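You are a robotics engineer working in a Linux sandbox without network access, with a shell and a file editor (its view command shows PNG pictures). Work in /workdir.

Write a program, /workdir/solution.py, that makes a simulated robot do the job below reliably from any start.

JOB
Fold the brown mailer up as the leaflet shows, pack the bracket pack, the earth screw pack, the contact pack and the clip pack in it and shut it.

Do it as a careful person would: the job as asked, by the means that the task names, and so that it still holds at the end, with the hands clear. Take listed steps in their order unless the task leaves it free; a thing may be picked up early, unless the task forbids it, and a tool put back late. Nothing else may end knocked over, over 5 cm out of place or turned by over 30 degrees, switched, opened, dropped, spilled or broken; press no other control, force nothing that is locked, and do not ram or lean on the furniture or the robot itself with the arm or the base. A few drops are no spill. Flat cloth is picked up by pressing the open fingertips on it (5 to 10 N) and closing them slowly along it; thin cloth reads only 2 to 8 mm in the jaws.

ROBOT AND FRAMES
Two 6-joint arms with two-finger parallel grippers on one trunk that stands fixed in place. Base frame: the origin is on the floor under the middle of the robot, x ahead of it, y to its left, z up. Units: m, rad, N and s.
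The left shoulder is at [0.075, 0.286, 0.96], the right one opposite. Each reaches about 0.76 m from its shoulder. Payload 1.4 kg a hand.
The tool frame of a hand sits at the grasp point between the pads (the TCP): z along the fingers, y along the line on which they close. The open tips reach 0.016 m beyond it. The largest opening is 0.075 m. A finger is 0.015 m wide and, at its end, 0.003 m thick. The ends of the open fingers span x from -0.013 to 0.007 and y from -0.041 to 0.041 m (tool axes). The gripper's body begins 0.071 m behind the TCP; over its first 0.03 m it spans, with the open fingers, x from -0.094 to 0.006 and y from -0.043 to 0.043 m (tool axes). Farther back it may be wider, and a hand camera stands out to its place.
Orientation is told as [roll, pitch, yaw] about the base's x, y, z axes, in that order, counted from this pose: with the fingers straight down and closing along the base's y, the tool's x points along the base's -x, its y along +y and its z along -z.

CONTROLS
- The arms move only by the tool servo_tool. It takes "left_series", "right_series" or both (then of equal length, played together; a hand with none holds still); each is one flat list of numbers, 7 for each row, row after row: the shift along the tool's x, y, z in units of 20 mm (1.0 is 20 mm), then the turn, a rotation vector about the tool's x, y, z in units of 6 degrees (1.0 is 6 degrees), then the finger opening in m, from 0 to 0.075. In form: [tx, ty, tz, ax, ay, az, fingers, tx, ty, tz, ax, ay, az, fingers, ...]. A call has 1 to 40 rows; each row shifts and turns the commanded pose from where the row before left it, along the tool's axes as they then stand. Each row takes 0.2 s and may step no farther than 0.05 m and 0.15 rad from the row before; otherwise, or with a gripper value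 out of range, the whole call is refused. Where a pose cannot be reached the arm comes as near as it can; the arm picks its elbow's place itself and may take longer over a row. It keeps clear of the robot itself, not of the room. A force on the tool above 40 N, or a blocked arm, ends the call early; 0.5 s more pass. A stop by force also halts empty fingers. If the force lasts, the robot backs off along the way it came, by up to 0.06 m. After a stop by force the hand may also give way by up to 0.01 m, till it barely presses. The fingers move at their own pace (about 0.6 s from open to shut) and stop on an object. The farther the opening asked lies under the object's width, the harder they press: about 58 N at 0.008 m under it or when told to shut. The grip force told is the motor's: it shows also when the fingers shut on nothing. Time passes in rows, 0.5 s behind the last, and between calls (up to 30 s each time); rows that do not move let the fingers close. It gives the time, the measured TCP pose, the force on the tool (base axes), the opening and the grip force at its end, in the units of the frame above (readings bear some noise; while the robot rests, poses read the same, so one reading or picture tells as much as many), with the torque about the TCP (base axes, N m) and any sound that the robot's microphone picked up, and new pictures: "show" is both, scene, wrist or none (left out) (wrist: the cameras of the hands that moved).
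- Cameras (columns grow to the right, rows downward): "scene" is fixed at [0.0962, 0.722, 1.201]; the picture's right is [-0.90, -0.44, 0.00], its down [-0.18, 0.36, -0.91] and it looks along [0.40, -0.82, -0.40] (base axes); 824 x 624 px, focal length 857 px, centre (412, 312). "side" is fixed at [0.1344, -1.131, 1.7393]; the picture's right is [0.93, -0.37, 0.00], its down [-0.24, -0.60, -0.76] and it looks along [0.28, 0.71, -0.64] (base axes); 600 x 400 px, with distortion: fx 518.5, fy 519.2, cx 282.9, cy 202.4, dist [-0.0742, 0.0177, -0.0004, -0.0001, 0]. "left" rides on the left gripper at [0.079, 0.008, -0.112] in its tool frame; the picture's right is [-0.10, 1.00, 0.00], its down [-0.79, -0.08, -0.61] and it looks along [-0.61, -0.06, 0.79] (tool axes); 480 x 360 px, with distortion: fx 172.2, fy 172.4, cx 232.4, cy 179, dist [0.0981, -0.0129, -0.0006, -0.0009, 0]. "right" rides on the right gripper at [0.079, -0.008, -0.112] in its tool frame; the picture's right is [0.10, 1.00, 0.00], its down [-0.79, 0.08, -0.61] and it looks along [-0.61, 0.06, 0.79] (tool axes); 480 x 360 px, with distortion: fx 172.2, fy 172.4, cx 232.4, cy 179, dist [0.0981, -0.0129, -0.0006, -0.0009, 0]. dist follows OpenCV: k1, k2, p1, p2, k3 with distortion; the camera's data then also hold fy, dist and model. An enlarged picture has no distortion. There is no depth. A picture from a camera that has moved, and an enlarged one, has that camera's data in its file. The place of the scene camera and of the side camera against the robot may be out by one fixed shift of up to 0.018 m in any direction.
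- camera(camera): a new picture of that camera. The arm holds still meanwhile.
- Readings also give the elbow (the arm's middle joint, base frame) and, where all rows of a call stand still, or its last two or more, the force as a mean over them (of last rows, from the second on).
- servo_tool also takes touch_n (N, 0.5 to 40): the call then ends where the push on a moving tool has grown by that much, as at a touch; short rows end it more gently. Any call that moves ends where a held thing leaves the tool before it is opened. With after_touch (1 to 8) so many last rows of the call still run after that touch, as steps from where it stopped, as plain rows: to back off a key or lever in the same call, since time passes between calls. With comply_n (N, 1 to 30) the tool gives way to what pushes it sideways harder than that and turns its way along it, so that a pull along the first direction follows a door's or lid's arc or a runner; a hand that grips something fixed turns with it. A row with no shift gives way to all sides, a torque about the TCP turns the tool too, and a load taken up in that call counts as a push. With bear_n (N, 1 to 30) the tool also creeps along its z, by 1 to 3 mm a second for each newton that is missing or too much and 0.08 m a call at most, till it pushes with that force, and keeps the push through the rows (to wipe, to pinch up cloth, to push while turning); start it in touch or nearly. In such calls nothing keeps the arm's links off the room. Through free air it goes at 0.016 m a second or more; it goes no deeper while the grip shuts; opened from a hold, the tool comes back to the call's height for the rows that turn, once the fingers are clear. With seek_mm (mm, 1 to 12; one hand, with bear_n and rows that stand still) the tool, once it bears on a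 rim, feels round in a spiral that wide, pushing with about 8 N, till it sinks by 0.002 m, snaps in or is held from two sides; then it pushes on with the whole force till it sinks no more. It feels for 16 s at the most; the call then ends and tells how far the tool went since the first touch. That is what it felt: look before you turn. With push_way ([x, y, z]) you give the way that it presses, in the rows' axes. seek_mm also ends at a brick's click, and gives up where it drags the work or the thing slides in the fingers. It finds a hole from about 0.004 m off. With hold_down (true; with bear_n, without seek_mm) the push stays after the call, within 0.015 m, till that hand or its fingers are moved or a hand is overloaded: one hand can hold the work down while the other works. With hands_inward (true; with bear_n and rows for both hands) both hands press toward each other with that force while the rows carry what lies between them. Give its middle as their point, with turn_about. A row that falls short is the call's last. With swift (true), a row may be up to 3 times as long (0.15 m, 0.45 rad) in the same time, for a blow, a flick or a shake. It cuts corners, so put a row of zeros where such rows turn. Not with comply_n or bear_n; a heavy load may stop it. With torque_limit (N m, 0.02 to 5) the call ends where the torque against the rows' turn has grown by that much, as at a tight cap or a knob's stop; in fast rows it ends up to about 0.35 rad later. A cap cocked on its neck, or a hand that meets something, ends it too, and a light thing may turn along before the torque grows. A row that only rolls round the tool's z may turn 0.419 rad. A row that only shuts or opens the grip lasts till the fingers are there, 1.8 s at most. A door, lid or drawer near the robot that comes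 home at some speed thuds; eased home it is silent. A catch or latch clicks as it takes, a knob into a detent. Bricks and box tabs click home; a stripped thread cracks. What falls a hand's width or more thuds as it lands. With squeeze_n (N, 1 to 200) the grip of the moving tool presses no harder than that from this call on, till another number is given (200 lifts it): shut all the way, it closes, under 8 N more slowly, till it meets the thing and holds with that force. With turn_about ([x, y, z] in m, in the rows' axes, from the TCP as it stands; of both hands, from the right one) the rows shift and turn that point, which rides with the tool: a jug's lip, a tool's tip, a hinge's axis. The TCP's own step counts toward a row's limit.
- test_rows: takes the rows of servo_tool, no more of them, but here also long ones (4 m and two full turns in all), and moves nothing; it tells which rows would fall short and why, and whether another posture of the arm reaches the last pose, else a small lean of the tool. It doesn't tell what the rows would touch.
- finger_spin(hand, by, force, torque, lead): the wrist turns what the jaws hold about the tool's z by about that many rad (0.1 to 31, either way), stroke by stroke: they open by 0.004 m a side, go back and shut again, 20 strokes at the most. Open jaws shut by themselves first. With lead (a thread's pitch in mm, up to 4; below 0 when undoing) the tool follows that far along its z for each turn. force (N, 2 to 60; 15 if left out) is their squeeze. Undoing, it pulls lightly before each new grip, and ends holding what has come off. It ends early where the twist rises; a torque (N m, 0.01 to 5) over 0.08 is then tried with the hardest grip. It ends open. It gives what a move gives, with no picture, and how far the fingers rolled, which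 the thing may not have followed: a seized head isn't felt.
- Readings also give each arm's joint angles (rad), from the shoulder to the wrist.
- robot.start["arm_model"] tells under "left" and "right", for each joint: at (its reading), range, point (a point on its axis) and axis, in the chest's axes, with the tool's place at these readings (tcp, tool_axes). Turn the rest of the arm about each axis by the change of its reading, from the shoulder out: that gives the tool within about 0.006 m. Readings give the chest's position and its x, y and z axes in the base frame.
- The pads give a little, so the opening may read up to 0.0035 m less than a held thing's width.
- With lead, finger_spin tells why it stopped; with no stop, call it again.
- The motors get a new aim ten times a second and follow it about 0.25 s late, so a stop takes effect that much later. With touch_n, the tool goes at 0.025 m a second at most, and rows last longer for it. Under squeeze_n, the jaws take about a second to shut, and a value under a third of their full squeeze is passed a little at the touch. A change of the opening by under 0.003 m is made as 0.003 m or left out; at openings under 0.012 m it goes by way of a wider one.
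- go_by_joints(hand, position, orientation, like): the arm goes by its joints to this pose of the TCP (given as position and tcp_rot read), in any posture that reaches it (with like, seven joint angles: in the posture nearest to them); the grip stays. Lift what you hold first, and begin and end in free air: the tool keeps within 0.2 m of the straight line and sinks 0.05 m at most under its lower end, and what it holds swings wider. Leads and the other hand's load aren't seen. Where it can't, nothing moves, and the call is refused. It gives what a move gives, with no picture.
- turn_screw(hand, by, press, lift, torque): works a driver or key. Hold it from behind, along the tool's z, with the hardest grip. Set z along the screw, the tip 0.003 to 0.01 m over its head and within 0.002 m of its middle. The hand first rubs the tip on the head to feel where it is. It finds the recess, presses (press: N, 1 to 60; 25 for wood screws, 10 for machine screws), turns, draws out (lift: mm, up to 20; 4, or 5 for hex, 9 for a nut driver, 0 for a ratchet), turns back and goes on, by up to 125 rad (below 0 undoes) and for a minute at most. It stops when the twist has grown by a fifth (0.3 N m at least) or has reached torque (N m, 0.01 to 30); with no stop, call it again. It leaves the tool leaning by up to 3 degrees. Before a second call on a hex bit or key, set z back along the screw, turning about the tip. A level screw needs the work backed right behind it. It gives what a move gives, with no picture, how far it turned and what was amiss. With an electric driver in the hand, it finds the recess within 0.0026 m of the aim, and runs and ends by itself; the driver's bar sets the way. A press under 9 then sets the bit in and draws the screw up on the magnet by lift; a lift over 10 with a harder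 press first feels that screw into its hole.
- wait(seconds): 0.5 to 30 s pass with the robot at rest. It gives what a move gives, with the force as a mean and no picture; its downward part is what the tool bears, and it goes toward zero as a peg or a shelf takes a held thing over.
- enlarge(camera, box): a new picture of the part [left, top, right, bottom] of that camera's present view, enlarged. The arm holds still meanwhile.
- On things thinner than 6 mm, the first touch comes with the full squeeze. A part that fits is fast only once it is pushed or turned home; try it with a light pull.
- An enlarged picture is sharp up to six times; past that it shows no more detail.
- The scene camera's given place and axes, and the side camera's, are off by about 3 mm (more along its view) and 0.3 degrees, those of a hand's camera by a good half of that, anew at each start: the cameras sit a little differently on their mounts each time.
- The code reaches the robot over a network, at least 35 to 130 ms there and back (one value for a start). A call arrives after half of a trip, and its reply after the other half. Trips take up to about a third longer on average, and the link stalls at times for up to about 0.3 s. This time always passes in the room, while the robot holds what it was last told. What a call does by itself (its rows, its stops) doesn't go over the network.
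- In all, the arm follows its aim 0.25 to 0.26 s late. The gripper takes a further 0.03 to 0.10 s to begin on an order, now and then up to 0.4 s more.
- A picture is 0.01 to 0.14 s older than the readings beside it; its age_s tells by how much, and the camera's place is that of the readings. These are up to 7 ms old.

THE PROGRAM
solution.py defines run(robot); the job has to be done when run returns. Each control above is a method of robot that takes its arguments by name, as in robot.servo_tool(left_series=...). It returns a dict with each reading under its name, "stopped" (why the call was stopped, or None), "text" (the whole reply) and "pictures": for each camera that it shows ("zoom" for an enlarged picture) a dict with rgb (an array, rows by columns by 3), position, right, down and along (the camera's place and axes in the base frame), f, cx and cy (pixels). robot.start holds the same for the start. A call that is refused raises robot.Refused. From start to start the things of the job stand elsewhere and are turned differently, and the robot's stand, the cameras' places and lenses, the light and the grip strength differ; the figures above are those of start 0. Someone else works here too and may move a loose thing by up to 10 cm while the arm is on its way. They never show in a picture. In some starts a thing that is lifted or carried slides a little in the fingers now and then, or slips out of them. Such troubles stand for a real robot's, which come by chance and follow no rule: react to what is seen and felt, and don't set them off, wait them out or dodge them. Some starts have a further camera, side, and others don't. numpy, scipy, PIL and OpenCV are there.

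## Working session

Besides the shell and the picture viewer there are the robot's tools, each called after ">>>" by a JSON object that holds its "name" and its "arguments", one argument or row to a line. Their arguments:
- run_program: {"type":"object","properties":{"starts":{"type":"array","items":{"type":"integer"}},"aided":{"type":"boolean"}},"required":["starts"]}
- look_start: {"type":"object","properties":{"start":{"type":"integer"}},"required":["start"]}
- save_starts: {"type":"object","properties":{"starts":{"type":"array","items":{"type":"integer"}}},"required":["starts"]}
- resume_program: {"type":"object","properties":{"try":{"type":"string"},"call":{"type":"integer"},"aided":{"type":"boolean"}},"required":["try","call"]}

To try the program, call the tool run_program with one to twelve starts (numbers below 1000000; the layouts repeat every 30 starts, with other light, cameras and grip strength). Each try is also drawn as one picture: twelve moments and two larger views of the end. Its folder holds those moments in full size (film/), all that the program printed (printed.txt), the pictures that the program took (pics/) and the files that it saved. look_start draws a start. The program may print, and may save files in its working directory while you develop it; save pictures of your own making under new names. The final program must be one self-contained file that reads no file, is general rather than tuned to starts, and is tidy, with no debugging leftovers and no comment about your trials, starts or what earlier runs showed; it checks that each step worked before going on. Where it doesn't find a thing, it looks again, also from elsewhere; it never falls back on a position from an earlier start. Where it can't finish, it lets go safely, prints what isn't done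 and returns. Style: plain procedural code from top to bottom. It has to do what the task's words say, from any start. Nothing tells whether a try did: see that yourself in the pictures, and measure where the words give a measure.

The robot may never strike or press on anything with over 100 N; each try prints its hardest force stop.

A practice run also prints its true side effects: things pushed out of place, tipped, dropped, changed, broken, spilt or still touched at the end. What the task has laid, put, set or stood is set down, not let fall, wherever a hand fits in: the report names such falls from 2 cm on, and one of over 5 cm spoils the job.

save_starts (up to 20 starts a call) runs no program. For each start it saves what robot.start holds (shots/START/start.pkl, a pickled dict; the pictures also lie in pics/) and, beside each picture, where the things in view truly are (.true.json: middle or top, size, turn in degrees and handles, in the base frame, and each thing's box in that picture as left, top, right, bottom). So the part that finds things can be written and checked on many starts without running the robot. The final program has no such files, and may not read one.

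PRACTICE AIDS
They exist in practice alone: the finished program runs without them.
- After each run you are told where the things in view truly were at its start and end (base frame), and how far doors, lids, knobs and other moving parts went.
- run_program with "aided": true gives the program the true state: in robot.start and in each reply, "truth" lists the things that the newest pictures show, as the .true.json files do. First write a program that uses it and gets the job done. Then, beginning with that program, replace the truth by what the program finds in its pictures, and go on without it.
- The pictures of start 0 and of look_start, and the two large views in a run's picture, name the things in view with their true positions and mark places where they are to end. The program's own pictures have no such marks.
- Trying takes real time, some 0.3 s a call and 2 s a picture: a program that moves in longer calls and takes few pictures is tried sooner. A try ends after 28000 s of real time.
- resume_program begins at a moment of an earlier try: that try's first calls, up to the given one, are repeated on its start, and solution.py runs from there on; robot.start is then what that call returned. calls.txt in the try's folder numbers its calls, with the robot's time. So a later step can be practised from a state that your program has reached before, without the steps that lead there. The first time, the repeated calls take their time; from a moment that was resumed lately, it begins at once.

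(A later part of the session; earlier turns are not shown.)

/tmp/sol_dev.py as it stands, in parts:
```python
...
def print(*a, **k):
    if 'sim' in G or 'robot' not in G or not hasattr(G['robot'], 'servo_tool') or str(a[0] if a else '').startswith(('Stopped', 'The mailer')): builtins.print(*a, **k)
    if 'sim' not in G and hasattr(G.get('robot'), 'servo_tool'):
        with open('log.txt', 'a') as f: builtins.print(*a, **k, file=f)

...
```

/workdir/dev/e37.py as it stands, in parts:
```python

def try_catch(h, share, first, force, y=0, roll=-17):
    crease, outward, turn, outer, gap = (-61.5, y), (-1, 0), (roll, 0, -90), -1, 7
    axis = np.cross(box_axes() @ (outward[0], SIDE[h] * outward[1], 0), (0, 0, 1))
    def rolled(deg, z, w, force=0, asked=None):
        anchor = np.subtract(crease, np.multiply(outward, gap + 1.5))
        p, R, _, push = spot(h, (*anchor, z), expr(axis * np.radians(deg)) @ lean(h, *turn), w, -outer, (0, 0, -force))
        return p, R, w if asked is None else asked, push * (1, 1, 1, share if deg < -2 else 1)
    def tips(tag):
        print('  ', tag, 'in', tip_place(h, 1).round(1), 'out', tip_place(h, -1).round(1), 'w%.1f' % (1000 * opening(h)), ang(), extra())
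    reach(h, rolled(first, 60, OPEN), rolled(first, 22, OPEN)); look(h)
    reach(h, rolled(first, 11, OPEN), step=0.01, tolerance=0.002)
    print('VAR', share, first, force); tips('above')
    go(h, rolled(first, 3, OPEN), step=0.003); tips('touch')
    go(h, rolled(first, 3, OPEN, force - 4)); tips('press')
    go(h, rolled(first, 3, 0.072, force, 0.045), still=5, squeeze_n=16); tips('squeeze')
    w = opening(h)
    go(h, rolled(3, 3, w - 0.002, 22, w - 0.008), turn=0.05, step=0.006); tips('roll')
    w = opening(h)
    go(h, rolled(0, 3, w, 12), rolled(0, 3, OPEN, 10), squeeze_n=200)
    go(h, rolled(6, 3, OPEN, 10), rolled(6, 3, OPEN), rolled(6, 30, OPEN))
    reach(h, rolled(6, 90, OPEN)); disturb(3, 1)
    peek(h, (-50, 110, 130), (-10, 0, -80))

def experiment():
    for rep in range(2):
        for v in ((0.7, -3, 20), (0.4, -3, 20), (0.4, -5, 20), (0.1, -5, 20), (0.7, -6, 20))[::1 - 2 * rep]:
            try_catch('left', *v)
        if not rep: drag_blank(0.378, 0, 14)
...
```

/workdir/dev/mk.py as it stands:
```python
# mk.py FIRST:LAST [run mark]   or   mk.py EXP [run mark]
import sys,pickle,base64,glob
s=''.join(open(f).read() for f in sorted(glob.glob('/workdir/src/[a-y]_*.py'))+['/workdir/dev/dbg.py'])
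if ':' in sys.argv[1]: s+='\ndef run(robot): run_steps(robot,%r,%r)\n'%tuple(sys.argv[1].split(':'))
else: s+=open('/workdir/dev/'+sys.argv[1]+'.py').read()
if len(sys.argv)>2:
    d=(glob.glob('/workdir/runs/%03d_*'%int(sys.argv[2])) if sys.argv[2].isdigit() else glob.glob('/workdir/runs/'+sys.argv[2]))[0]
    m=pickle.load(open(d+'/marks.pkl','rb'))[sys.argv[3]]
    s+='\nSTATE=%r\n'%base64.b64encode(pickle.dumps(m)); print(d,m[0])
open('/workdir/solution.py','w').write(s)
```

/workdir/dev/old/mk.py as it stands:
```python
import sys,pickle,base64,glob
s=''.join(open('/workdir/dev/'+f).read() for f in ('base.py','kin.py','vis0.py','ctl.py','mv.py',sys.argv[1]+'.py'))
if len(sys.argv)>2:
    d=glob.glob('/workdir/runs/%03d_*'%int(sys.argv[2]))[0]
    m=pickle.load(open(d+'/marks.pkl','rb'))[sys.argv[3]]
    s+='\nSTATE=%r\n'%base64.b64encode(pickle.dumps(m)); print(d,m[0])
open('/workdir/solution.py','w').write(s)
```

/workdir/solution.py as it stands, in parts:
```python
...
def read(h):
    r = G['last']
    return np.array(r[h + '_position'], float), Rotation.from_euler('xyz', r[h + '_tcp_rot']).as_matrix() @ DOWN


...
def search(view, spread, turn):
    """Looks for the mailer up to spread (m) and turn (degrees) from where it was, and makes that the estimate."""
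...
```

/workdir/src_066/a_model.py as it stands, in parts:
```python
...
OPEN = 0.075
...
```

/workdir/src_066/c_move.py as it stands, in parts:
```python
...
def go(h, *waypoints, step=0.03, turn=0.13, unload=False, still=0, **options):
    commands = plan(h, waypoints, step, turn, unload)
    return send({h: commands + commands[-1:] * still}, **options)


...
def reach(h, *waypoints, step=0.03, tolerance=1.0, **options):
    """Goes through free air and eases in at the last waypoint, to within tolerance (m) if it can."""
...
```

>>> {"name": "run_program", "arguments": {
  "starts": [166,135,47,49,43],
  "aided": true
}}

```text
start 166: the program ran to its end; ended at 372 s after 225 calls; force stops 0; side effects: none; picture: runs/068_start166/film.png
truly, at the start (base frame, m): brown mailer middle [0.348, -0.068, 0.741], turned -85.0 degrees; bracket pack middle [0.337, 0.306, 0.752], turned -11.0 degrees; brown mailer inside top [0.352, -0.068, 0.743], turned -85.0 degrees; earth screw pack middle [0.449, 0.192, 0.749], turned 153.0 degrees; contact pack middle [0.402, -0.473, 0.75], turned 7.0 degrees; clip pack middle [0.321, -0.402, 0.749], turned -31.0 degrees; brown mailer left outer wall middle [0.338, 0.067, 0.741], turned to 0.0 degrees (shut 90.0, open 0.0); brown mailer left wall top middle [0.335, 0.101, 0.741], turned to 0.0 degrees (shut 90.0, open 0.0); brown mailer left inner wall middle [0.332, 0.136, 0.741], turned to 0.0 degrees (shut 90.0, open 0.0); brown mailer left front ear middle [0.247, 0.052, 0.741], turned to -0.0 degrees (shut 90.0, open 0.0); brown mailer left back ear middle [0.43, 0.066, 0.741], turned to 0.0 degrees (shut 90.0, open 0.0); brown mailer front wall middle [0.256, -0.075, 0.741], turned to 0.0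 degrees (shut 90.0, open 0.0); brown mailer right wall top middle [0.362, -0.237, 0.741], turned to 0.0 degrees (shut 90.0, open 0.0); brown mailer right outer wall middle [0.359, -0.202, 0.741], turned to 0.0 degrees (shut 90.0, open 0.0); brown mailer right inner wall middle [0.365, -0.271, 0.741], turned to 0.0 degrees (shut 90.0, open 0.0); brown mailer right front ear middle [0.267, -0.202, 0.741], turned to -0.0 degrees (shut 90.0, open 0.0)
truly, at the end (base frame, m): brown mailer middle [0.37, -0.007, 0.742], turned -77.0 degrees; bracket pack middle [0.327, 0.34, 0.752], turned 0.0 degrees; brown mailer inside top [0.374, -0.007, 0.743], turned -77.0 degrees; earth screw pack middle [0.474, 0.341, 0.749], turned -179.0 degrees; contact pack middle [0.402, -0.473, 0.75], turned 7.0 degrees; clip pack middle [0.321, -0.402, 0.749], turned -31.0 degrees; brown mailer left front ear middle [0.252, 0.096, 0.742], turned to 0.3 degrees (shut 90.0, open 0.0); brown mailer left outer wall middle [0.34, 0.124, 0.742], turned to 0.1 degrees (shut 90.0, open 0.0); brown mailer left wall top middle [0.332, 0.158, 0.742], turned to -0.0 degrees (shut 90.0, open 0.0); brown mailer left inner wall middle [0.324, 0.192, 0.742], turned to 0.0 degrees (shut 90.0, open 0.0); brown mailer front wall middle [0.279, -0.028, 0.742], turned to 0.5 degrees (shut 90.0, open 0.0); brown mailer left back ear middle [0.431, 0.137, 0.742], turned to 0.0 degrees (shut 90.0, open 0.0); brown mailer back wall middle [0.461, 0.013, 0.742], turned to -0.0 degrees (shut 90.0, open 0.0); brown mailer left lid wing middle [0.525, 0.146, 0.742], turned to 0.0 degrees (shut 90.0, open 0.0); brown mailer right front ear middle [0.308, -0.152, 0.742], turned to 0.1 degrees (shut 90.0, open 0.0);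 brown mailer right outer wall middle [0.4, -0.139, 0.742], turned to 0.0 degrees (shut 90.0, open 0.0)
truly, parts that move: brown mailer left outer wall turns from 90 (shut) to 0 (open) degrees: 0 at the start, 0 to 0.1 on the way, 0.1 at the end; brown mailer left wall top turns from 90 (shut) to 0 (open) degrees: 0 at the start, -0.1 to 0 on the way, -0 at the end; brown mailer left inner wall turns from 90 (shut) to 0 (open) degrees: 0 at the start, 0 to 0.1 on the way, 0 at the end; brown mailer left front ear turns from 90 (shut) to 0 (open) degrees: -0 at the start, -0 to 0.3 on the way, 0.3 at the end; brown mailer left back ear turns from 90 (shut) to 0 (open) degrees: 0 at the start, 0 to 0 on the way, 0 at the end; brown mailer front wall turns from 90 (shut) to 0 (open) degrees: 0 at the start, 0 to 7.6 on the way, 0.5 at the end; brown mailer right wall top turns from 90 (shut) to 0 (open) degrees: 0 at the start, -0.1 to 0 on the way, -0 at the end; brown mailer right outer wall turns from 90 (shut) to 0 (open) degrees: 0 at the start, 0 to 0.1 on the way, 0 at the end
The mailer is folded, packed and shut.

start 135: the program ran to its end; ended at 364 s after 225 calls; force stops 1, the hardest at 40 N; side effects: none; picture: runs/068_start135/film.png
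truly, at the start (base frame, m): brown mailer middle [0.321, -0.011, 0.741], turned -97.0 degrees; bracket pack middle [0.215, 0.449, 0.752], turned -86.0 degrees; brown mailer inside top [0.325, -0.011, 0.743], turned -97.0 degrees; earth screw pack middle [0.39, 0.341, 0.749], turned 63.0 degrees; contact pack middle [0.346, -0.305, 0.75], turned -23.0 degrees; clip pack middle [0.22, -0.306, 0.749], turned 160.0 degrees; brown mailer right outer wall middle [0.304, -0.144, 0.741], turned to 0.0 degrees (shut 90.0, open 0.0); brown mailer right back ear middle [0.396, -0.149, 0.741], turned to 0.0 degrees (shut 90.0, open 0.0); brown mailer right wall top middle [0.299, -0.179, 0.741], turned to 0.0 degrees (shut 90.0, open 0.0); brown mailer back wall middle [0.413, -0.023, 0.741], turned to -0.0 degrees (shut 90.0, open 0.0); brown mailer right front ear middle [0.214, -0.125, 0.741], turned to -0.0 degrees (shut 90.0, open 0.0); brown mailer front wall middle [0.229, 0.001, 0.741], turned to 0.0 degrees (shut 90.0, open 0.0); brown mailer right inner wall middle [0.295, -0.213, 0.741], turned to 0.0 degrees (shut 90.0, open 0.0); brown mailer right lid wing middle [0.49, -0.149, 0.741], turned to 0.0 degrees (shut 90.0, open 0.0); brown mailer lid middle [0.504, -0.034, 0.741], turned to -0.0 degrees (shut 90.0, open 0.0); brown mailer left wall top middle [0.343, 0.158, 0.741], turned to 0.0 degrees (shut 90.0, open 0.0)
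truly, at the end (base frame, m): brown mailer middle [0.364, -0.008, 0.742], turned -81.0 degrees; bracket pack middle [0.215, 0.449, 0.752], turned -86.0 degrees; brown mailer inside top [0.368, -0.007, 0.743], turned -81.0 degrees; earth screw pack middle [0.39, 0.341, 0.749], turned 63.0 degrees; contact pack middle [0.419, -0.345, 0.75], turned -1.0 degrees; clip pack middle [0.331, -0.421, 0.749], turned -138.0 degrees; brown mailer left front ear middle [0.254, 0.104, 0.742], turned to 1.2 degrees (shut 90.0, open 0.0); brown mailer left outer wall middle [0.344, 0.125, 0.742], turned to 0.0 degrees (shut 90.0, open 0.0); brown mailer left wall top middle [0.338, 0.16, 0.742], turned to -0.0 degrees (shut 90.0, open 0.0); brown mailer left inner wall middle [0.333, 0.194, 0.742], turned to 0.0 degrees (shut 90.0, open 0.0); brown mailer front wall middle [0.273, -0.022, 0.742], turned to 0.4 degrees (shut 90.0, open 0.0); brown mailer left back ear middle [0.436, 0.132, 0.742], turned to 0.0 degrees (shut 90.0, open 0.0); brown mailer back wall middle [0.456, 0.006, 0.742], turned to -0.0 degrees (shut 90.0, open 0.0); brown mailer left lid wing middle [0.53, 0.134, 0.742], turned to 0.0 degrees (shut 90.0, open 0.0); brown mailer right front ear middle [0.293, -0.148, 0.742], turned to 1.2 degrees (shut 90.0, open 0.0); brown mailer right outer wall middle [0.385, -0.141, 0.742], turned to 0.0 degrees (shut 90.0, open 0.0)
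truly, parts that move: brown mailer right outer wall turns from 90 (shut) to 0 (open) degrees: 0 at the start, 0 to 0.1 on the way, 0 at the end; brown mailer right back ear turns from 90 (shut) to 0 (open) degrees: 0 at the start, 0 to 0 on the way, 0 at the end; brown mailer right wall top turns from 90 (shut) to 0 (open) degrees: 0 at the start, 0 to 0 on the way, -0 at the end; brown mailer back wall turns from 90 (shut) to 0 (open) degrees: -0 at the start, -0.1 to -0 on the way, -0 at the end; brown mailer right front ear turns from 90 (shut) to 0 (open) degrees: -0 at the start, -0 to 1.4 on the way, 1.2 at the end; brown mailer front wall turns from 90 (shut) to 0 (open) degrees: 0 at the start, 0 to 7.9 on the way, 0.4 at the end; brown mailer right inner wall turns from 90 (shut) to 0 (open) degrees: 0 at the start, 0 to 0 on the way, 0 at the end; brown mailer right lid wing turns from 90 (shut) to 0 (open) degrees: 0 at the start, 0 to 0.2 on the way, 0.2 at the end
The mailer is folded, packed and shut.

start 47: the program ran to its end; ended at 359 s after 222 calls; force stops 1, the hardest at 40 N; side effects: none; picture: runs/068_start47/film.png
truly, at the start (base frame, m): brown mailer middle [0.31, -0.073, 0.741], turned -98.0 degrees; bracket pack middle [0.301, 0.248, 0.752], turned -72.0 degrees; brown mailer inside top [0.314, -0.074, 0.743], turned -98.0 degrees; earth screw pack middle [0.464, 0.187, 0.749], turned 92.0 degrees; contact pack middle [0.316, -0.494, 0.75], turned -16.0 degrees; clip pack middle [0.356, -0.368, 0.749], turned 140.0 degrees; brown mailer left front ear middle [0.237, 0.066, 0.741], turned to -0.0 degrees (shut 90.0, open 0.0); brown mailer left outer wall middle [0.329, 0.061, 0.741], turned to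 0.0 degrees (shut 90.0, open 0.0); brown mailer right back ear middle [0.383, -0.212, 0.741], turned to 0.0 degrees (shut 90.0, open 0.0); brown mailer left wall top middle [0.334, 0.095, 0.741], turned to 0.0 degrees (shut 90.0, open 0.0); brown mailer right inner wall middle [0.281, -0.275, 0.741], turned to 0.0 degrees (shut 90.0, open 0.0); brown mailer right wall top middle [0.286, -0.241, 0.741], turned to 0.0 degrees (shut 90.0, open 0.0); brown mailer front wall middle [0.218, -0.06, 0.741], turned to 0.0 degrees (shut 90.0, open 0.0); brown mailer left inner wall middle [0.338, 0.129, 0.741], turned to 0.0 degrees (shut 90.0, open 0.0); brown mailer right outer wall middle [0.291, -0.207, 0.741], turned to 0.0 degrees (shut 90.0, open 0.0); brown mailer right lid wing middle [0.477, -0.213, 0.741], turned to 0.0 degrees (shut 90.0, open 0.0)
truly, at the end (base frame, m): brown mailer middle [0.388, -0.012, 0.742], turned -83.0 degrees; bracket pack middle [0.35, 0.334, 0.752], turned -1.0 degrees; brown mailer inside top [0.392, -0.011, 0.743], turned -83.0 degrees; earth screw pack middle [0.494, 0.331, 0.749], turned 179.0 degrees; contact pack middle [0.316, -0.494, 0.75], turned -16.0 degrees; clip pack middle [0.356, -0.368, 0.749], turned 140.0 degrees; brown mailer left front ear middle [0.282, 0.104, 0.742], turned to 0.4 degrees (shut 90.0, open 0.0); brown mailer left outer wall middle [0.372, 0.122, 0.742], turned to 0.1 degrees (shut 90.0, open 0.0); brown mailer left wall top middle [0.368, 0.157, 0.742], turned to -0.0 degrees (shut 90.0, open 0.0); brown mailer left inner wall middle [0.364, 0.191, 0.742], turned to 0.0 degrees (shut 90.0, open 0.0); brown mailer front wall middle [0.295, -0.022, 0.742], turned to 1.2 degrees (shut 90.0, open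 0.0); brown mailer left back ear middle [0.464, 0.125, 0.742], turned to 0.1 degrees (shut 90.0, open 0.0); brown mailer back wall middle [0.48, -0.001, 0.742], turned to -0.0 degrees (shut 90.0, open 0.0); brown mailer left lid wing middle [0.559, 0.124, 0.742], turned to 0.0 degrees (shut 90.0, open 0.0); brown mailer right front ear middle [0.311, -0.149, 0.742], turned to 0.2 degrees (shut 90.0, open 0.0); brown mailer right outer wall middle [0.403, -0.146, 0.742], turned to 0.0 degrees (shut 90.0, open 0.0)
truly, parts that move: brown mailer left front ear turns from 90 (shut) to 0 (open) degrees: -0 at the start, -0 to 0.4 on the way, 0.4 at the end; brown mailer left outer wall turns from 90 (shut) to 0 (open) degrees: 0 at the start, 0 to 0.1 on the way, 0.1 at the end; brown mailer right back ear turns from 90 (shut) to 0 (open) degrees: 0 at the start, 0 to 0 on the way, 0 at the end; brown mailer left wall top turns from 90 (shut) to 0 (open) degrees: 0 at the start, -0.1 to 0 on the way, -0 at the end; brown mailer right inner wall turns from 90 (shut) to 0 (open) degrees: 0 at the start, 0 to 0 on the way, -0 at the end; brown mailer right wall top turns from 90 (shut) to 0 (open) degrees: 0 at the start, 0 to 0 on the way, -0 at the end; brown mailer front wall turns from 90 (shut) to 0 (open) degrees: 0 at the start, -0.3 to 7.8 on the way, 1.2 at the end; brown mailer left inner wall turns from 90 (shut) to 0 (open) degrees: 0 at the start, 0 to 0.1 on the way, 0 at the end
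The mailer is folded, packed and shut.

start 49: the program ran to its end; ended at 279 s after 177 calls; force stops 0; side effects: none; picture: runs/068_start49/film.png
truly, at the start (base frame, m): brown mailer middle [0.388, -0.014, 0.741], turned -106.0 degrees; bracket pack middle [0.27, 0.39, 0.752], turned -45.0 degrees; brown mailer inside top [0.392, -0.015, 0.743], turned -106.0 degrees; earth screw pack middle [0.373, 0.34, 0.749], turned -141.0 degrees; contact pack middle [0.422, -0.344, 0.75], turned -147.0 degrees; clip pack middle [0.298, -0.371, 0.749], turned -154.0 degrees; brown mailer left front ear middle [0.335, 0.134, 0.741], turned to -0.0 degrees (shut 90.0, open 0.0); brown mailer left wall top middle [0.434, 0.149, 0.741], turned to 0.0 degrees (shut 90.0, open 0.0); brown mailer left inner wall middle [0.444, 0.182, 0.741], turned to 0.0 degrees (shut 90.0, open 0.0); brown mailer left outer wall middle [0.425, 0.116, 0.741], turned to 0.0 degrees (shut 90.0, open 0.0); brown mailer right wall top middle [0.341, -0.177, 0.741], turned to 0.0 degrees (shut 90.0, open 0.0); brown mailer right outer wall middle [0.351, -0.144, 0.741], turned to 0.0 degrees (shut 90.0, open 0.0); brown mailer right front ear middle [0.264, -0.111, 0.741], turned to -0.0 degrees (shut 90.0, open 0.0); brown mailer right inner wall middle [0.332, -0.21, 0.741], turned to 0.0 degrees (shut 90.0, open 0.0); brown mailer right back ear middle [0.441, -0.162, 0.741], turned to 0.0 degrees (shut 90.0, open 0.0); brown mailer front wall middle [0.299, 0.012, 0.741], turned to 0.0 degrees (shut 90.0, open 0.0)
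truly, at the end (base frame, m): brown mailer middle [0.382, 0.007, 0.742], turned -82.0 degrees; bracket pack middle [0.27, 0.39, 0.752], turned -45.0 degrees; brown mailer inside top [0.386, 0.007, 0.743], turned -82.0 degrees; earth screw pack middle [0.373, 0.34, 0.749], turned -141.0 degrees; contact pack middle [0.422, -0.344, 0.75], turned -147.0 degrees; clip pack middle [0.298, -0.371, 0.749], turned -154.0 degrees; brown mailer left front ear middle [0.274, 0.12, 0.742], turned to 0.4 degrees (shut 90.0, open 0.0); brown mailer left outer wall middle [0.363, 0.14, 0.742], turned to 0.0 degrees (shut 90.0, open 0.0); brown mailer left wall top middle [0.359, 0.175, 0.742], turned to -0.0 degrees (shut 90.0, open 0.0); brown mailer left inner wall middle [0.354, 0.209, 0.742], turned to 0.0 degrees (shut 90.0, open 0.0); brown mailer front wall middle [0.291, -0.007, 0.742], turned to 0.2 degrees (shut 90.0, open 0.0); brown mailer left back ear middle [0.455, 0.146, 0.742], turned to 0.0 degrees (shut 90.0, open 0.0); brown mailer back wall middle [0.475, 0.02, 0.742], turned to -0.0 degrees (shut 90.0, open 0.0); brown mailer left lid wing middle [0.55, 0.147, 0.742], turned to 0.0 degrees (shut 90.0, open 0.0); brown mailer right front ear middle [0.31, -0.132, 0.742], turned to 0.5 degrees (shut 90.0, open 0.0); brown mailer right outer wall middle [0.402, -0.127, 0.742], turned to 0.0 degrees (shut 90.0, open 0.0)
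truly, parts that move: brown mailer left front ear turns from 90 (shut) to 0 (open) degrees: -0 at the start, -0 to 0.4 on the way, 0.4 at the end; brown mailer left wall top turns from 90 (shut) to 0 (open) degrees: 0 at the start, 0 to 0 on the way, -0 at the end; brown mailer left inner wall turns from 90 (shut) to 0 (open) degrees: 0 at the start, 0 to 0.1 on the way, 0 at the end; brown mailer left outer wall turns from 90 (shut) to 0 (open) degrees: 0 at the start, 0 to 0.1 on the way, 0 at the end; brown mailer right wall top turns from 90 (shut) to 0 (open) degrees: 0 at the start, 0 to 0 on the way, -0 at the end; brown mailer right outer wall turns from 90 (shut) to 0 (open) degrees: 0 at the start, 0 to 0 on the way, 0 at the end; brown mailer right front ear turns from 90 (shut) to 0 (open) degrees: -0 at the start, -0 to 0.6 on the way, 0.5 at the end; brown mailer right inner wall turns from 90 (shut) to 0 (open) degrees: 0 at the start, 0 to 0 on the way, 0 at the end
The mailer is folded, packed and shut.

start 43: the program ran to its end; ended at 407 s after 235 calls; force stops 2, the hardest at 50 N; side effects: none; picture: runs/068_start43/film.png
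truly, at the start (base frame, m): brown mailer middle [0.428, 0.031, 0.741], turned 170.0 degrees; bracket pack middle [0.273, 0.365, 0.752], turned -37.0 degrees; brown mailer inside top [0.428, 0.027, 0.743], turned 170.0 degrees; earth screw pack middle [0.489, 0.254, 0.749], turned 31.0 degrees; contact pack middle [0.43, -0.35, 0.75], turned -104.0 degrees; clip pack middle [0.409, -0.465, 0.749], turned 108.0 degrees; brown mailer right front ear middle [0.318, 0.143, 0.741], turned to -0.0 degrees (shut 90.0, open 0.0); brown mailer right outer wall middle [0.295, 0.053, 0.741], turned to 0.0 degrees (shut 90.0, open 0.0); brown mailer right wall top middle [0.261, 0.059, 0.741], turned to 0.0 degrees (shut 90.0, open 0.0); brown mailer right inner wall middle [0.227, 0.065, 0.741], turned to 0.0 degrees (shut 90.0, open 0.0); brown mailer right lid wing middle [0.283, -0.133, 0.741], turned to 0.0 degrees (shut 90.0, open 0.0); brown mailer lid middle [0.397, -0.151, 0.741], turned to -0.0 degrees (shut 90.0, open 0.0); brown mailer front wall middle [0.444, 0.122, 0.741], turned to 0.0 degrees (shut 90.0, open 0.0); brown mailer right back ear middle [0.287, -0.038, 0.741], turned to 0.0 degrees (shut 90.0, open 0.0); brown mailer tuck flap middle [0.382, -0.238, 0.741], turned to -0.0 degrees (shut 90.0, open 0.0); brown mailer back wall middle [0.413, -0.061, 0.741], turned to -0.0 degrees (shut 90.0, open 0.0)
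truly, at the end (base frame, m): brown mailer middle [0.377, -0.004, 0.742], turned -81.0 degrees; bracket pack middle [0.273, 0.365, 0.752], turned -37.0 degrees; brown mailer inside top [0.381, -0.003, 0.743], turned -81.0 degrees; earth screw pack middle [0.472, 0.343, 0.749], turned 1.0 degrees; contact pack middle [0.43, -0.35, 0.75], turned -104.0 degrees; clip pack middle [0.409, -0.465, 0.749], turned 108.0 degrees; brown mailer left front ear middle [0.266, 0.107, 0.742], turned to 1.1 degrees (shut 90.0, open 0.0); brown mailer left outer wall middle [0.356, 0.129, 0.742], turned to 0.0 degrees (shut 90.0, open 0.0); brown mailer left wall top middle [0.35, 0.164, 0.742], turned to -0.0 degrees (shut 90.0, open 0.0); brown mailer left inner wall middle [0.344, 0.197, 0.742], turned to 0.0 degrees (shut 90.0, open 0.0); brown mailer front wall middle [0.286, -0.019, 0.742], turned to 0.6 degrees (shut 90.0, open 0.0); brown mailer left back ear middle [0.447, 0.136, 0.742], turned to 0.1 degrees (shut 90.0, open 0.0); brown mailer back wall middle [0.469, 0.011, 0.742], turned to -0.0 degrees (shut 90.0, open 0.0); brown mailer left lid wing middle [0.542, 0.14, 0.742], turned to 0.1 degrees (shut 90.0, open 0.0); brown mailer right front ear middle [0.307, -0.145, 0.742], turned to 0.4 degrees (shut 90.0, open 0.0); brown mailer right outer wall middle [0.399, -0.137, 0.742], turned to 0.0 degrees (shut 90.0, open 0.0)
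truly, parts that move: brown mailer right front ear turns from 90 (shut) to 0 (open) degrees: -0 at the start, -0 to 0.4 on the way, 0.4 at the end; brown mailer right outer wall turns from 90 (shut) to 0 (open) degrees: 0 at the start, 0 to 0.2 on the way, 0 at the end; brown mailer right wall top turns from 90 (shut) to 0 (open) degrees: 0 at the start, 0 to 0 on the way, -0 at the end; brown mailer right inner wall turns from 90 (shut) to 0 (open) degrees: 0 at the start, 0 to 0 on the way, 0 at the end; brown mailer right lid wing turns from 90 (shut) to 0 (open) degrees: 0 at the start, 0 to 0.1 on the way, 0.1 at the end; brown mailer lid turns from 90 (shut) to 0 (open) degrees: -0 at the start, -0 to -0 on the way, 0 at the end; brown mailer front wall turns from 90 (shut) to 0 (open) degrees: 0 at the start, 0 to 7.7 on the way, 0.6 at the end; brown mailer right back ear turns from 90 (shut) to 0 (open) degrees: 0 at the start, 0 to 0.1 on the way, 0.1 at the end
The mailer is folded, packed and shut.
```

```bash
cd /workdir; cp runs/066_start151/solution.py solution.py; cat > /tmp/pv.py <<'E'
import glob,re,sys
rows=[]
for f in sorted(glob.glob('/workdir/runs/%s_start*/log.txt'%sys.argv[1])):
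    t=open(f).read()
    for blk in t.split('VAR ')[1:]:
        L=blk.split('\n'); d={}
        for l in L[1:]:
            m=re.match(r'\s+(\w+) in \[(.*?)\] out \[(.*?)\] w([\d.]+)(.*)',l)
            if m: d[m[1]]=([float(v) for v in m[2].split()],[float(v) for v in m[3].split()],float(m[4]),m[5])
        fw=int((re.search(r'fwa=(-?\d+)',d['roll'][3]) or [0,0])[1])
        stop=[k for k in d if 'STOP' in d[k][3] and k!='above']
        rows.append((L[0],f.split('/')[3][9:].ljust(4),' '.join('%s in %.0f,%.0f,%.1f out %.0f,%.1f |'%(k[:2],*d[k][0],d[k][1][0],d[k][1][2]) for k in ('above','press','squeeze')),'w%.1f %.1f'%(d['squeeze'][2],d['roll'][2]),'fwa',fw,stop or ''))
last=None
for r in sorted(rows,key=lambda r:r[0]):
    if r[0]!=last: print('==',r[0]); last=r[0]
    print(*r[1:])
E
python /tmp/pv.py 068
```

```text
== 0.1 -5 20
135  ab in -51,-0,12.4 out -129,5.3 | pr in -55,2,7.2 out -132,1.2 | sq in -72,3,2.2 out -128,0.4 | w53.4 45.9 fwa 0 
135  ab in -52,0,12.1 out -129,5.2 | pr in -55,2,7.4 out -132,1.4 | sq in -73,3,2.6 out -128,0.8 | w52.2 43.8 fwa 0 
166  ab in -53,3,13.1 out -131,6.5 | pr in -55,6,9.2 out -132,2.9 | sq in -71,7,2.6 out -130,0.8 | w55.4 54.7 fwa 8 
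166  ab in -52,-4,13.5 out -130,6.3 | pr in -55,2,8.3 out -132,2.4 | sq in -74,0,2.9 out -128,0.9 | w51.3 42.8 fwa 0 
43   ab in -53,0,12.4 out -131,5.4 | pr in -53,4,10.1 out -131,3.1 | sq in -73,3,3.6 out -124,1.0 | w48.8 40.3 fwa 0 
43   ab in -54,4,11.6 out -132,5.0 | pr in -54,5,10.0 out -131,3.4 | sq in -71,6,3.1 out -128,0.7 | w54.1 53.8 fwa 8 
47   ab in -54,4,11.1 out -132,4.8 | pr in -57,6,7.7 out -134,1.8 | sq in -77,8,0.4 out -133,-1.4 | w53.1 46.9 fwa 0 
47   ab in -55,-3,11.9 out -133,5.3 | pr in -58,-0,5.8 out -136,0.4 | sq in -78,3,-0.5 out -130,-2.1 | w48.8 46.9 fwa 0 ['roll']
49   ab in -52,0,13.2 out -130,6.2 | pr in -53,2,10.0 out -130,3.2 | sq in -73,2,3.8 out -127,1.5 | w50.7 42.0 fwa 0 
49   ab in -56,-1,11.1 out -134,4.6 | pr in -57,1,7.8 out -135,2.9 | sq in -72,2,2.9 out -129,0.9 | w54.6 47.6 fwa 0 
== 0.4 -3 20
135  ab in -52,-0,12.4 out -130,8.2 | pr in -56,4,4.6 out -134,1.7 | sq in -66,4,2.3 out -127,0.9 | w57.8 49.3 fwa 0 
135  ab in -53,-1,12.0 out -131,7.7 | pr in -56,-0,4.5 out -133,1.7 | sq in -67,1,2.3 out -127,0.8 | w57.1 54.7 fwa 6 
166  ab in -52,0,11.8 out -130,7.6 | pr in -54,-0,8.8 out -131,4.8 | sq in -66,0,5.6 out -123,3.8 | w54.1 45.9 fwa 0 
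166  ab in -53,2,9.6 out -131,5.6 | pr in -54,2,7.3 out -132,4.8 | sq in -63,2,5.4 out -125,3.7 | w59.2 51.0 fwa 0 
43   ab in -52,0,13.1 out -129,9.1 | pr in -52,3,7.6 out -129,3.6 | sq in -62,2,5.7 out -122,3.2 | w57.1 48.8 fwa 0 
43   ab in -53,1,11.5 out -131,7.4 | pr in -54,4,7.1 out -131,3.1 | sq in -63,4,5.1 out -127,2.7 | w61.7 61.4 fwa 6 
47   ab in -53,0,12.7 out -131,8.9 | pr in -56,3,4.6 out -133,1.6 | sq in -67,3,2.7 out -128,1.1 | w58.1 51.5 fwa 0 
47   ab in -52,-1,13.1 out -130,8.7 | pr in -56,4,4.8 out -134,1.7 | sq in -67,4,3.4 out -128,1.9 | w57.4 49.2 fwa 0 
49   ab in -52,0,12.6 out -130,8.6 | pr in -54,3,6.6 out -131,2.9 | sq in -65,2,4.8 out -123,2.9 | w54.6 46.8 fwa 0 
49   ab in -52,2,12.3 out -129,8.3 | pr in -54,3,6.6 out -131,3.2 | sq in -64,4,4.4 out -128,2.5 | w61.3 60.8 fwa 6 
== 0.4 -5 20
135  ab in -54,1,12.7 out -131,5.9 | pr in -58,2,5.7 out -135,1.2 | sq in -74,4,1.0 out -130,-0.5 | w53.0 49.8 fwa 0 ['roll']
135  ab in -49,-8,14.2 out -127,6.2 | pr in -54,-8,8.4 out -130,1.9 | sq in -70,-6,2.9 out -126,1.1 | w52.8 44.8 fwa 0 
166  ab in -53,-0,13.5 out -130,6.7 | pr in -54,1,11.4 out -131,5.2 | sq in -75,2,4.4 out -126,2.5 | w48.3 40.1 fwa 0 
166  ab in -52,1,13.5 out -129,6.5 | pr in -54,6,7.9 out -132,2.4 | sq in -74,4,2.9 out -126,1.1 | w49.0 41.5 fwa 0 
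43   ab in -53,0,11.8 out -130,5.4 | pr in -54,5,9.0 out -131,2.4 | sq in -72,3,4.1 out -124,1.5 | w48.8 40.6 fwa 0 
43   ab in -52,-1,11.9 out -130,4.7 | pr in -54,4,9.0 out -131,2.7 | sq in -68,1,6.1 out -123,3.4 | w51.8 47.2 fwa 0 ['roll']
47   ab in -52,0,11.9 out -130,5.1 | pr in -56,4,7.1 out -133,1.3 | sq in -76,5,1.7 out -129,0.1 | w50.2 41.9 fwa 0 
47   ab in -51,-1,13.0 out -128,5.4 | pr in -55,2,7.0 out -132,1.4 | sq in -72,4,1.7 out -129,0.0 | w54.1 45.5 fwa 0 
49   ab in -52,0,12.2 out -130,5.6 | pr in -54,2,9.0 out -132,2.9 | sq in -72,3,3.1 out -126,1.0 | w51.5 43.7 fwa 0 
49   ab in -53,-1,12.2 out -130,5.2 | pr in -55,2,8.9 out -132,2.8 | sq in -72,2,3.6 out -126,1.5 | w51.0 42.0 fwa 0 
== 0.7 -3 20
135  ab in -54,0,10.2 out -132,6.3 | pr in -58,1,3.9 out -135,2.0 | sq in -66,2,2.3 out -128,1.1 | w59.7 51.0 fwa 0 
135  ab in -52,-0,11.6 out -130,7.6 | pr in -56,3,4.1 out -134,1.2 | sq in -67,4,2.3 out -128,0.9 | w57.3 49.0 fwa 0 
166  ab in -54,-1,11.7 out -132,7.6 | pr in -56,2,7.0 out -133,5.1 | sq in -64,1,6.3 out -125,4.7 | w57.5 49.3 fwa 0 
166  ab in -51,0,12.8 out -129,8.3 | pr in -54,4,7.3 out -131,4.5 | sq in -64,2,5.7 out -125,3.9 | w57.8 49.6 fwa 0 
43   ab in -55,-1,11.1 out -132,7.5 | pr in -56,5,5.2 out -134,2.7 | sq in -63,2,5.8 out -124,3.5 | w58.1 52.5 fwa 0 
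43   ab in -54,0,12.1 out -132,8.1 | pr in -56,5,5.6 out -133,2.7 | sq in -60,3,5.4 out -128,3.0 | w65.3 65.0 fwa 6 
47   ab in -54,-1,12.0 out -131,7.8 | pr in -57,1,4.8 out -134,2.4 | sq in -67,2,2.9 out -128,1.5 | w57.8 50.5 fwa 0 
47   ab in -53,0,13.2 out -131,9.1 | pr in -56,4,5.2 out -134,2.5 | sq in -63,5,2.5 out -132,1.5 | w66.3 59.7 fwa 0 
49   ab in -54,2,9.5 out -132,5.9 | pr in -55,1,6.7 out -132,3.4 | sq in -65,1,4.9 out -124,3.2 | w55.4 46.5 fwa 0 
49   ab in -52,0,12.5 out -130,8.2 | pr in -55,4,5.9 out -133,2.7 | sq in -64,4,3.8 out -129,2.2 | w61.6 61.3 fwa 6 
== 0.7 -6 20
135  ab in -52,3,12.1 out -130,3.8 | pr in -56,4,8.7 out -133,1.5 | sq in -74,6,0.8 out -133,-0.7 | w56.2 55.8 fwa 8 
135  ab in -50,-3,13.8 out -128,4.4 | pr in -56,3,6.1 out -133,0.5 | sq in -75,3,1.3 out -131,-0.1 | w52.5 44.6 fwa 0 
166  ab in -52,-6,15.3 out -130,6.4 | pr in -57,-0,7.6 out -134,2.8 | sq in -75,-0,1.7 out -128,-0.0 | w50.7 46.6 fwa 7 
166  ab in -53,3,14.5 out -130,6.1 | pr in -55,8,6.9 out -132,1.3 | sq in -72,7,2.7 out -132,1.0 | w57.1 56.8 fwa 7 
43   ab in -53,3,13.0 out -130,5.0 | pr in -54,7,8.0 out -131,0.1 | sq in -75,6,1.9 out -130,-0.3 | w52.5 51.8 fwa 7 
43   ab in -52,-4,14.4 out -129,5.4 | pr in -55,1,7.5 out -132,1.8 | sq in -72,1,2.4 out -127,0.0 | w52.1 48.5 fwa 0 ['roll']
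47   ab in -50,-5,14.4 out -127,5.2 | pr in -53,-3,9.9 out -130,1.8 | sq in -77,1,0.5 out -129,-1.1 | w48.8 45.5 fwa 8 
47   ab in -50,2,15.9 out -126,6.3 | pr in -55,8,5.6 out -131,-1.3 | sq in -82,8,-2.0 out -132,-1.8 | w46.5 40.3 fwa 0 
49   ab in -53,2,12.6 out -130,4.7 | pr in -56,6,9.1 out -133,2.2 | sq in -76,5,1.8 out -130,-0.1 | w51.0 44.0 fwa 0 
49   ab in -49,3,14.5 out -126,5.0 | pr in -52,8,8.1 out -129,0.1 | sq in -74,6,1.3 out -129,-0.4 | w52.4 45.1 fwa 0 
```

```bash
cd /workdir; python - <<'E'
s=open('dev/e37.py').read()
s=s.replace("def try_catch(h, share, first, force, y=0, roll=-17):","def try_catch(h, share, first, force, squeeze, land, y=0, roll=-17):")
s=s.replace("reach(h, rolled(first, 60, OPEN), rolled(first, 22, OPEN))","reach(h, rolled(land, 60, OPEN), rolled(land, 22, OPEN))")
s=s.replace("reach(h, rolled(first, 11, OPEN)","reach(h, rolled(land, 13, OPEN)")
s=s.replace("print('VAR', share, first, force)","print('VAR', share, first, force, squeeze, land)")
s=s.replace("go(h, rolled(first, 3, OPEN), step=0.003)","go(h, rolled(land, 3, OPEN), step=0.003)")
s=s.replace("still=5, squeeze_n=16)","still=5, squeeze_n=squeeze)")
s=s.replace("turn=0.05, step=0.006); tips('roll')","turn=0.05, step=0.006, squeeze_n=16); tips('roll')")
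s=s.replace("((0.7, -3, 20), (0.4, -3, 20), (0.4, -5, 20), (0.1, -5, 20), (0.7, -6, 20))","((0.7, -3, 20, 9, -3), (0.8, -4, 20, 9, -4), (0.7, -3, 20, 9, -6), (0.7, -3, 22, 12, -6), (0.9, -3, 20, 16, -6), (0.9, -3.5, 20, 10, -6))")
open('dev/e38.py','w').write(s)
E
python dev/mk.py e38
```

```text
(no output)
```

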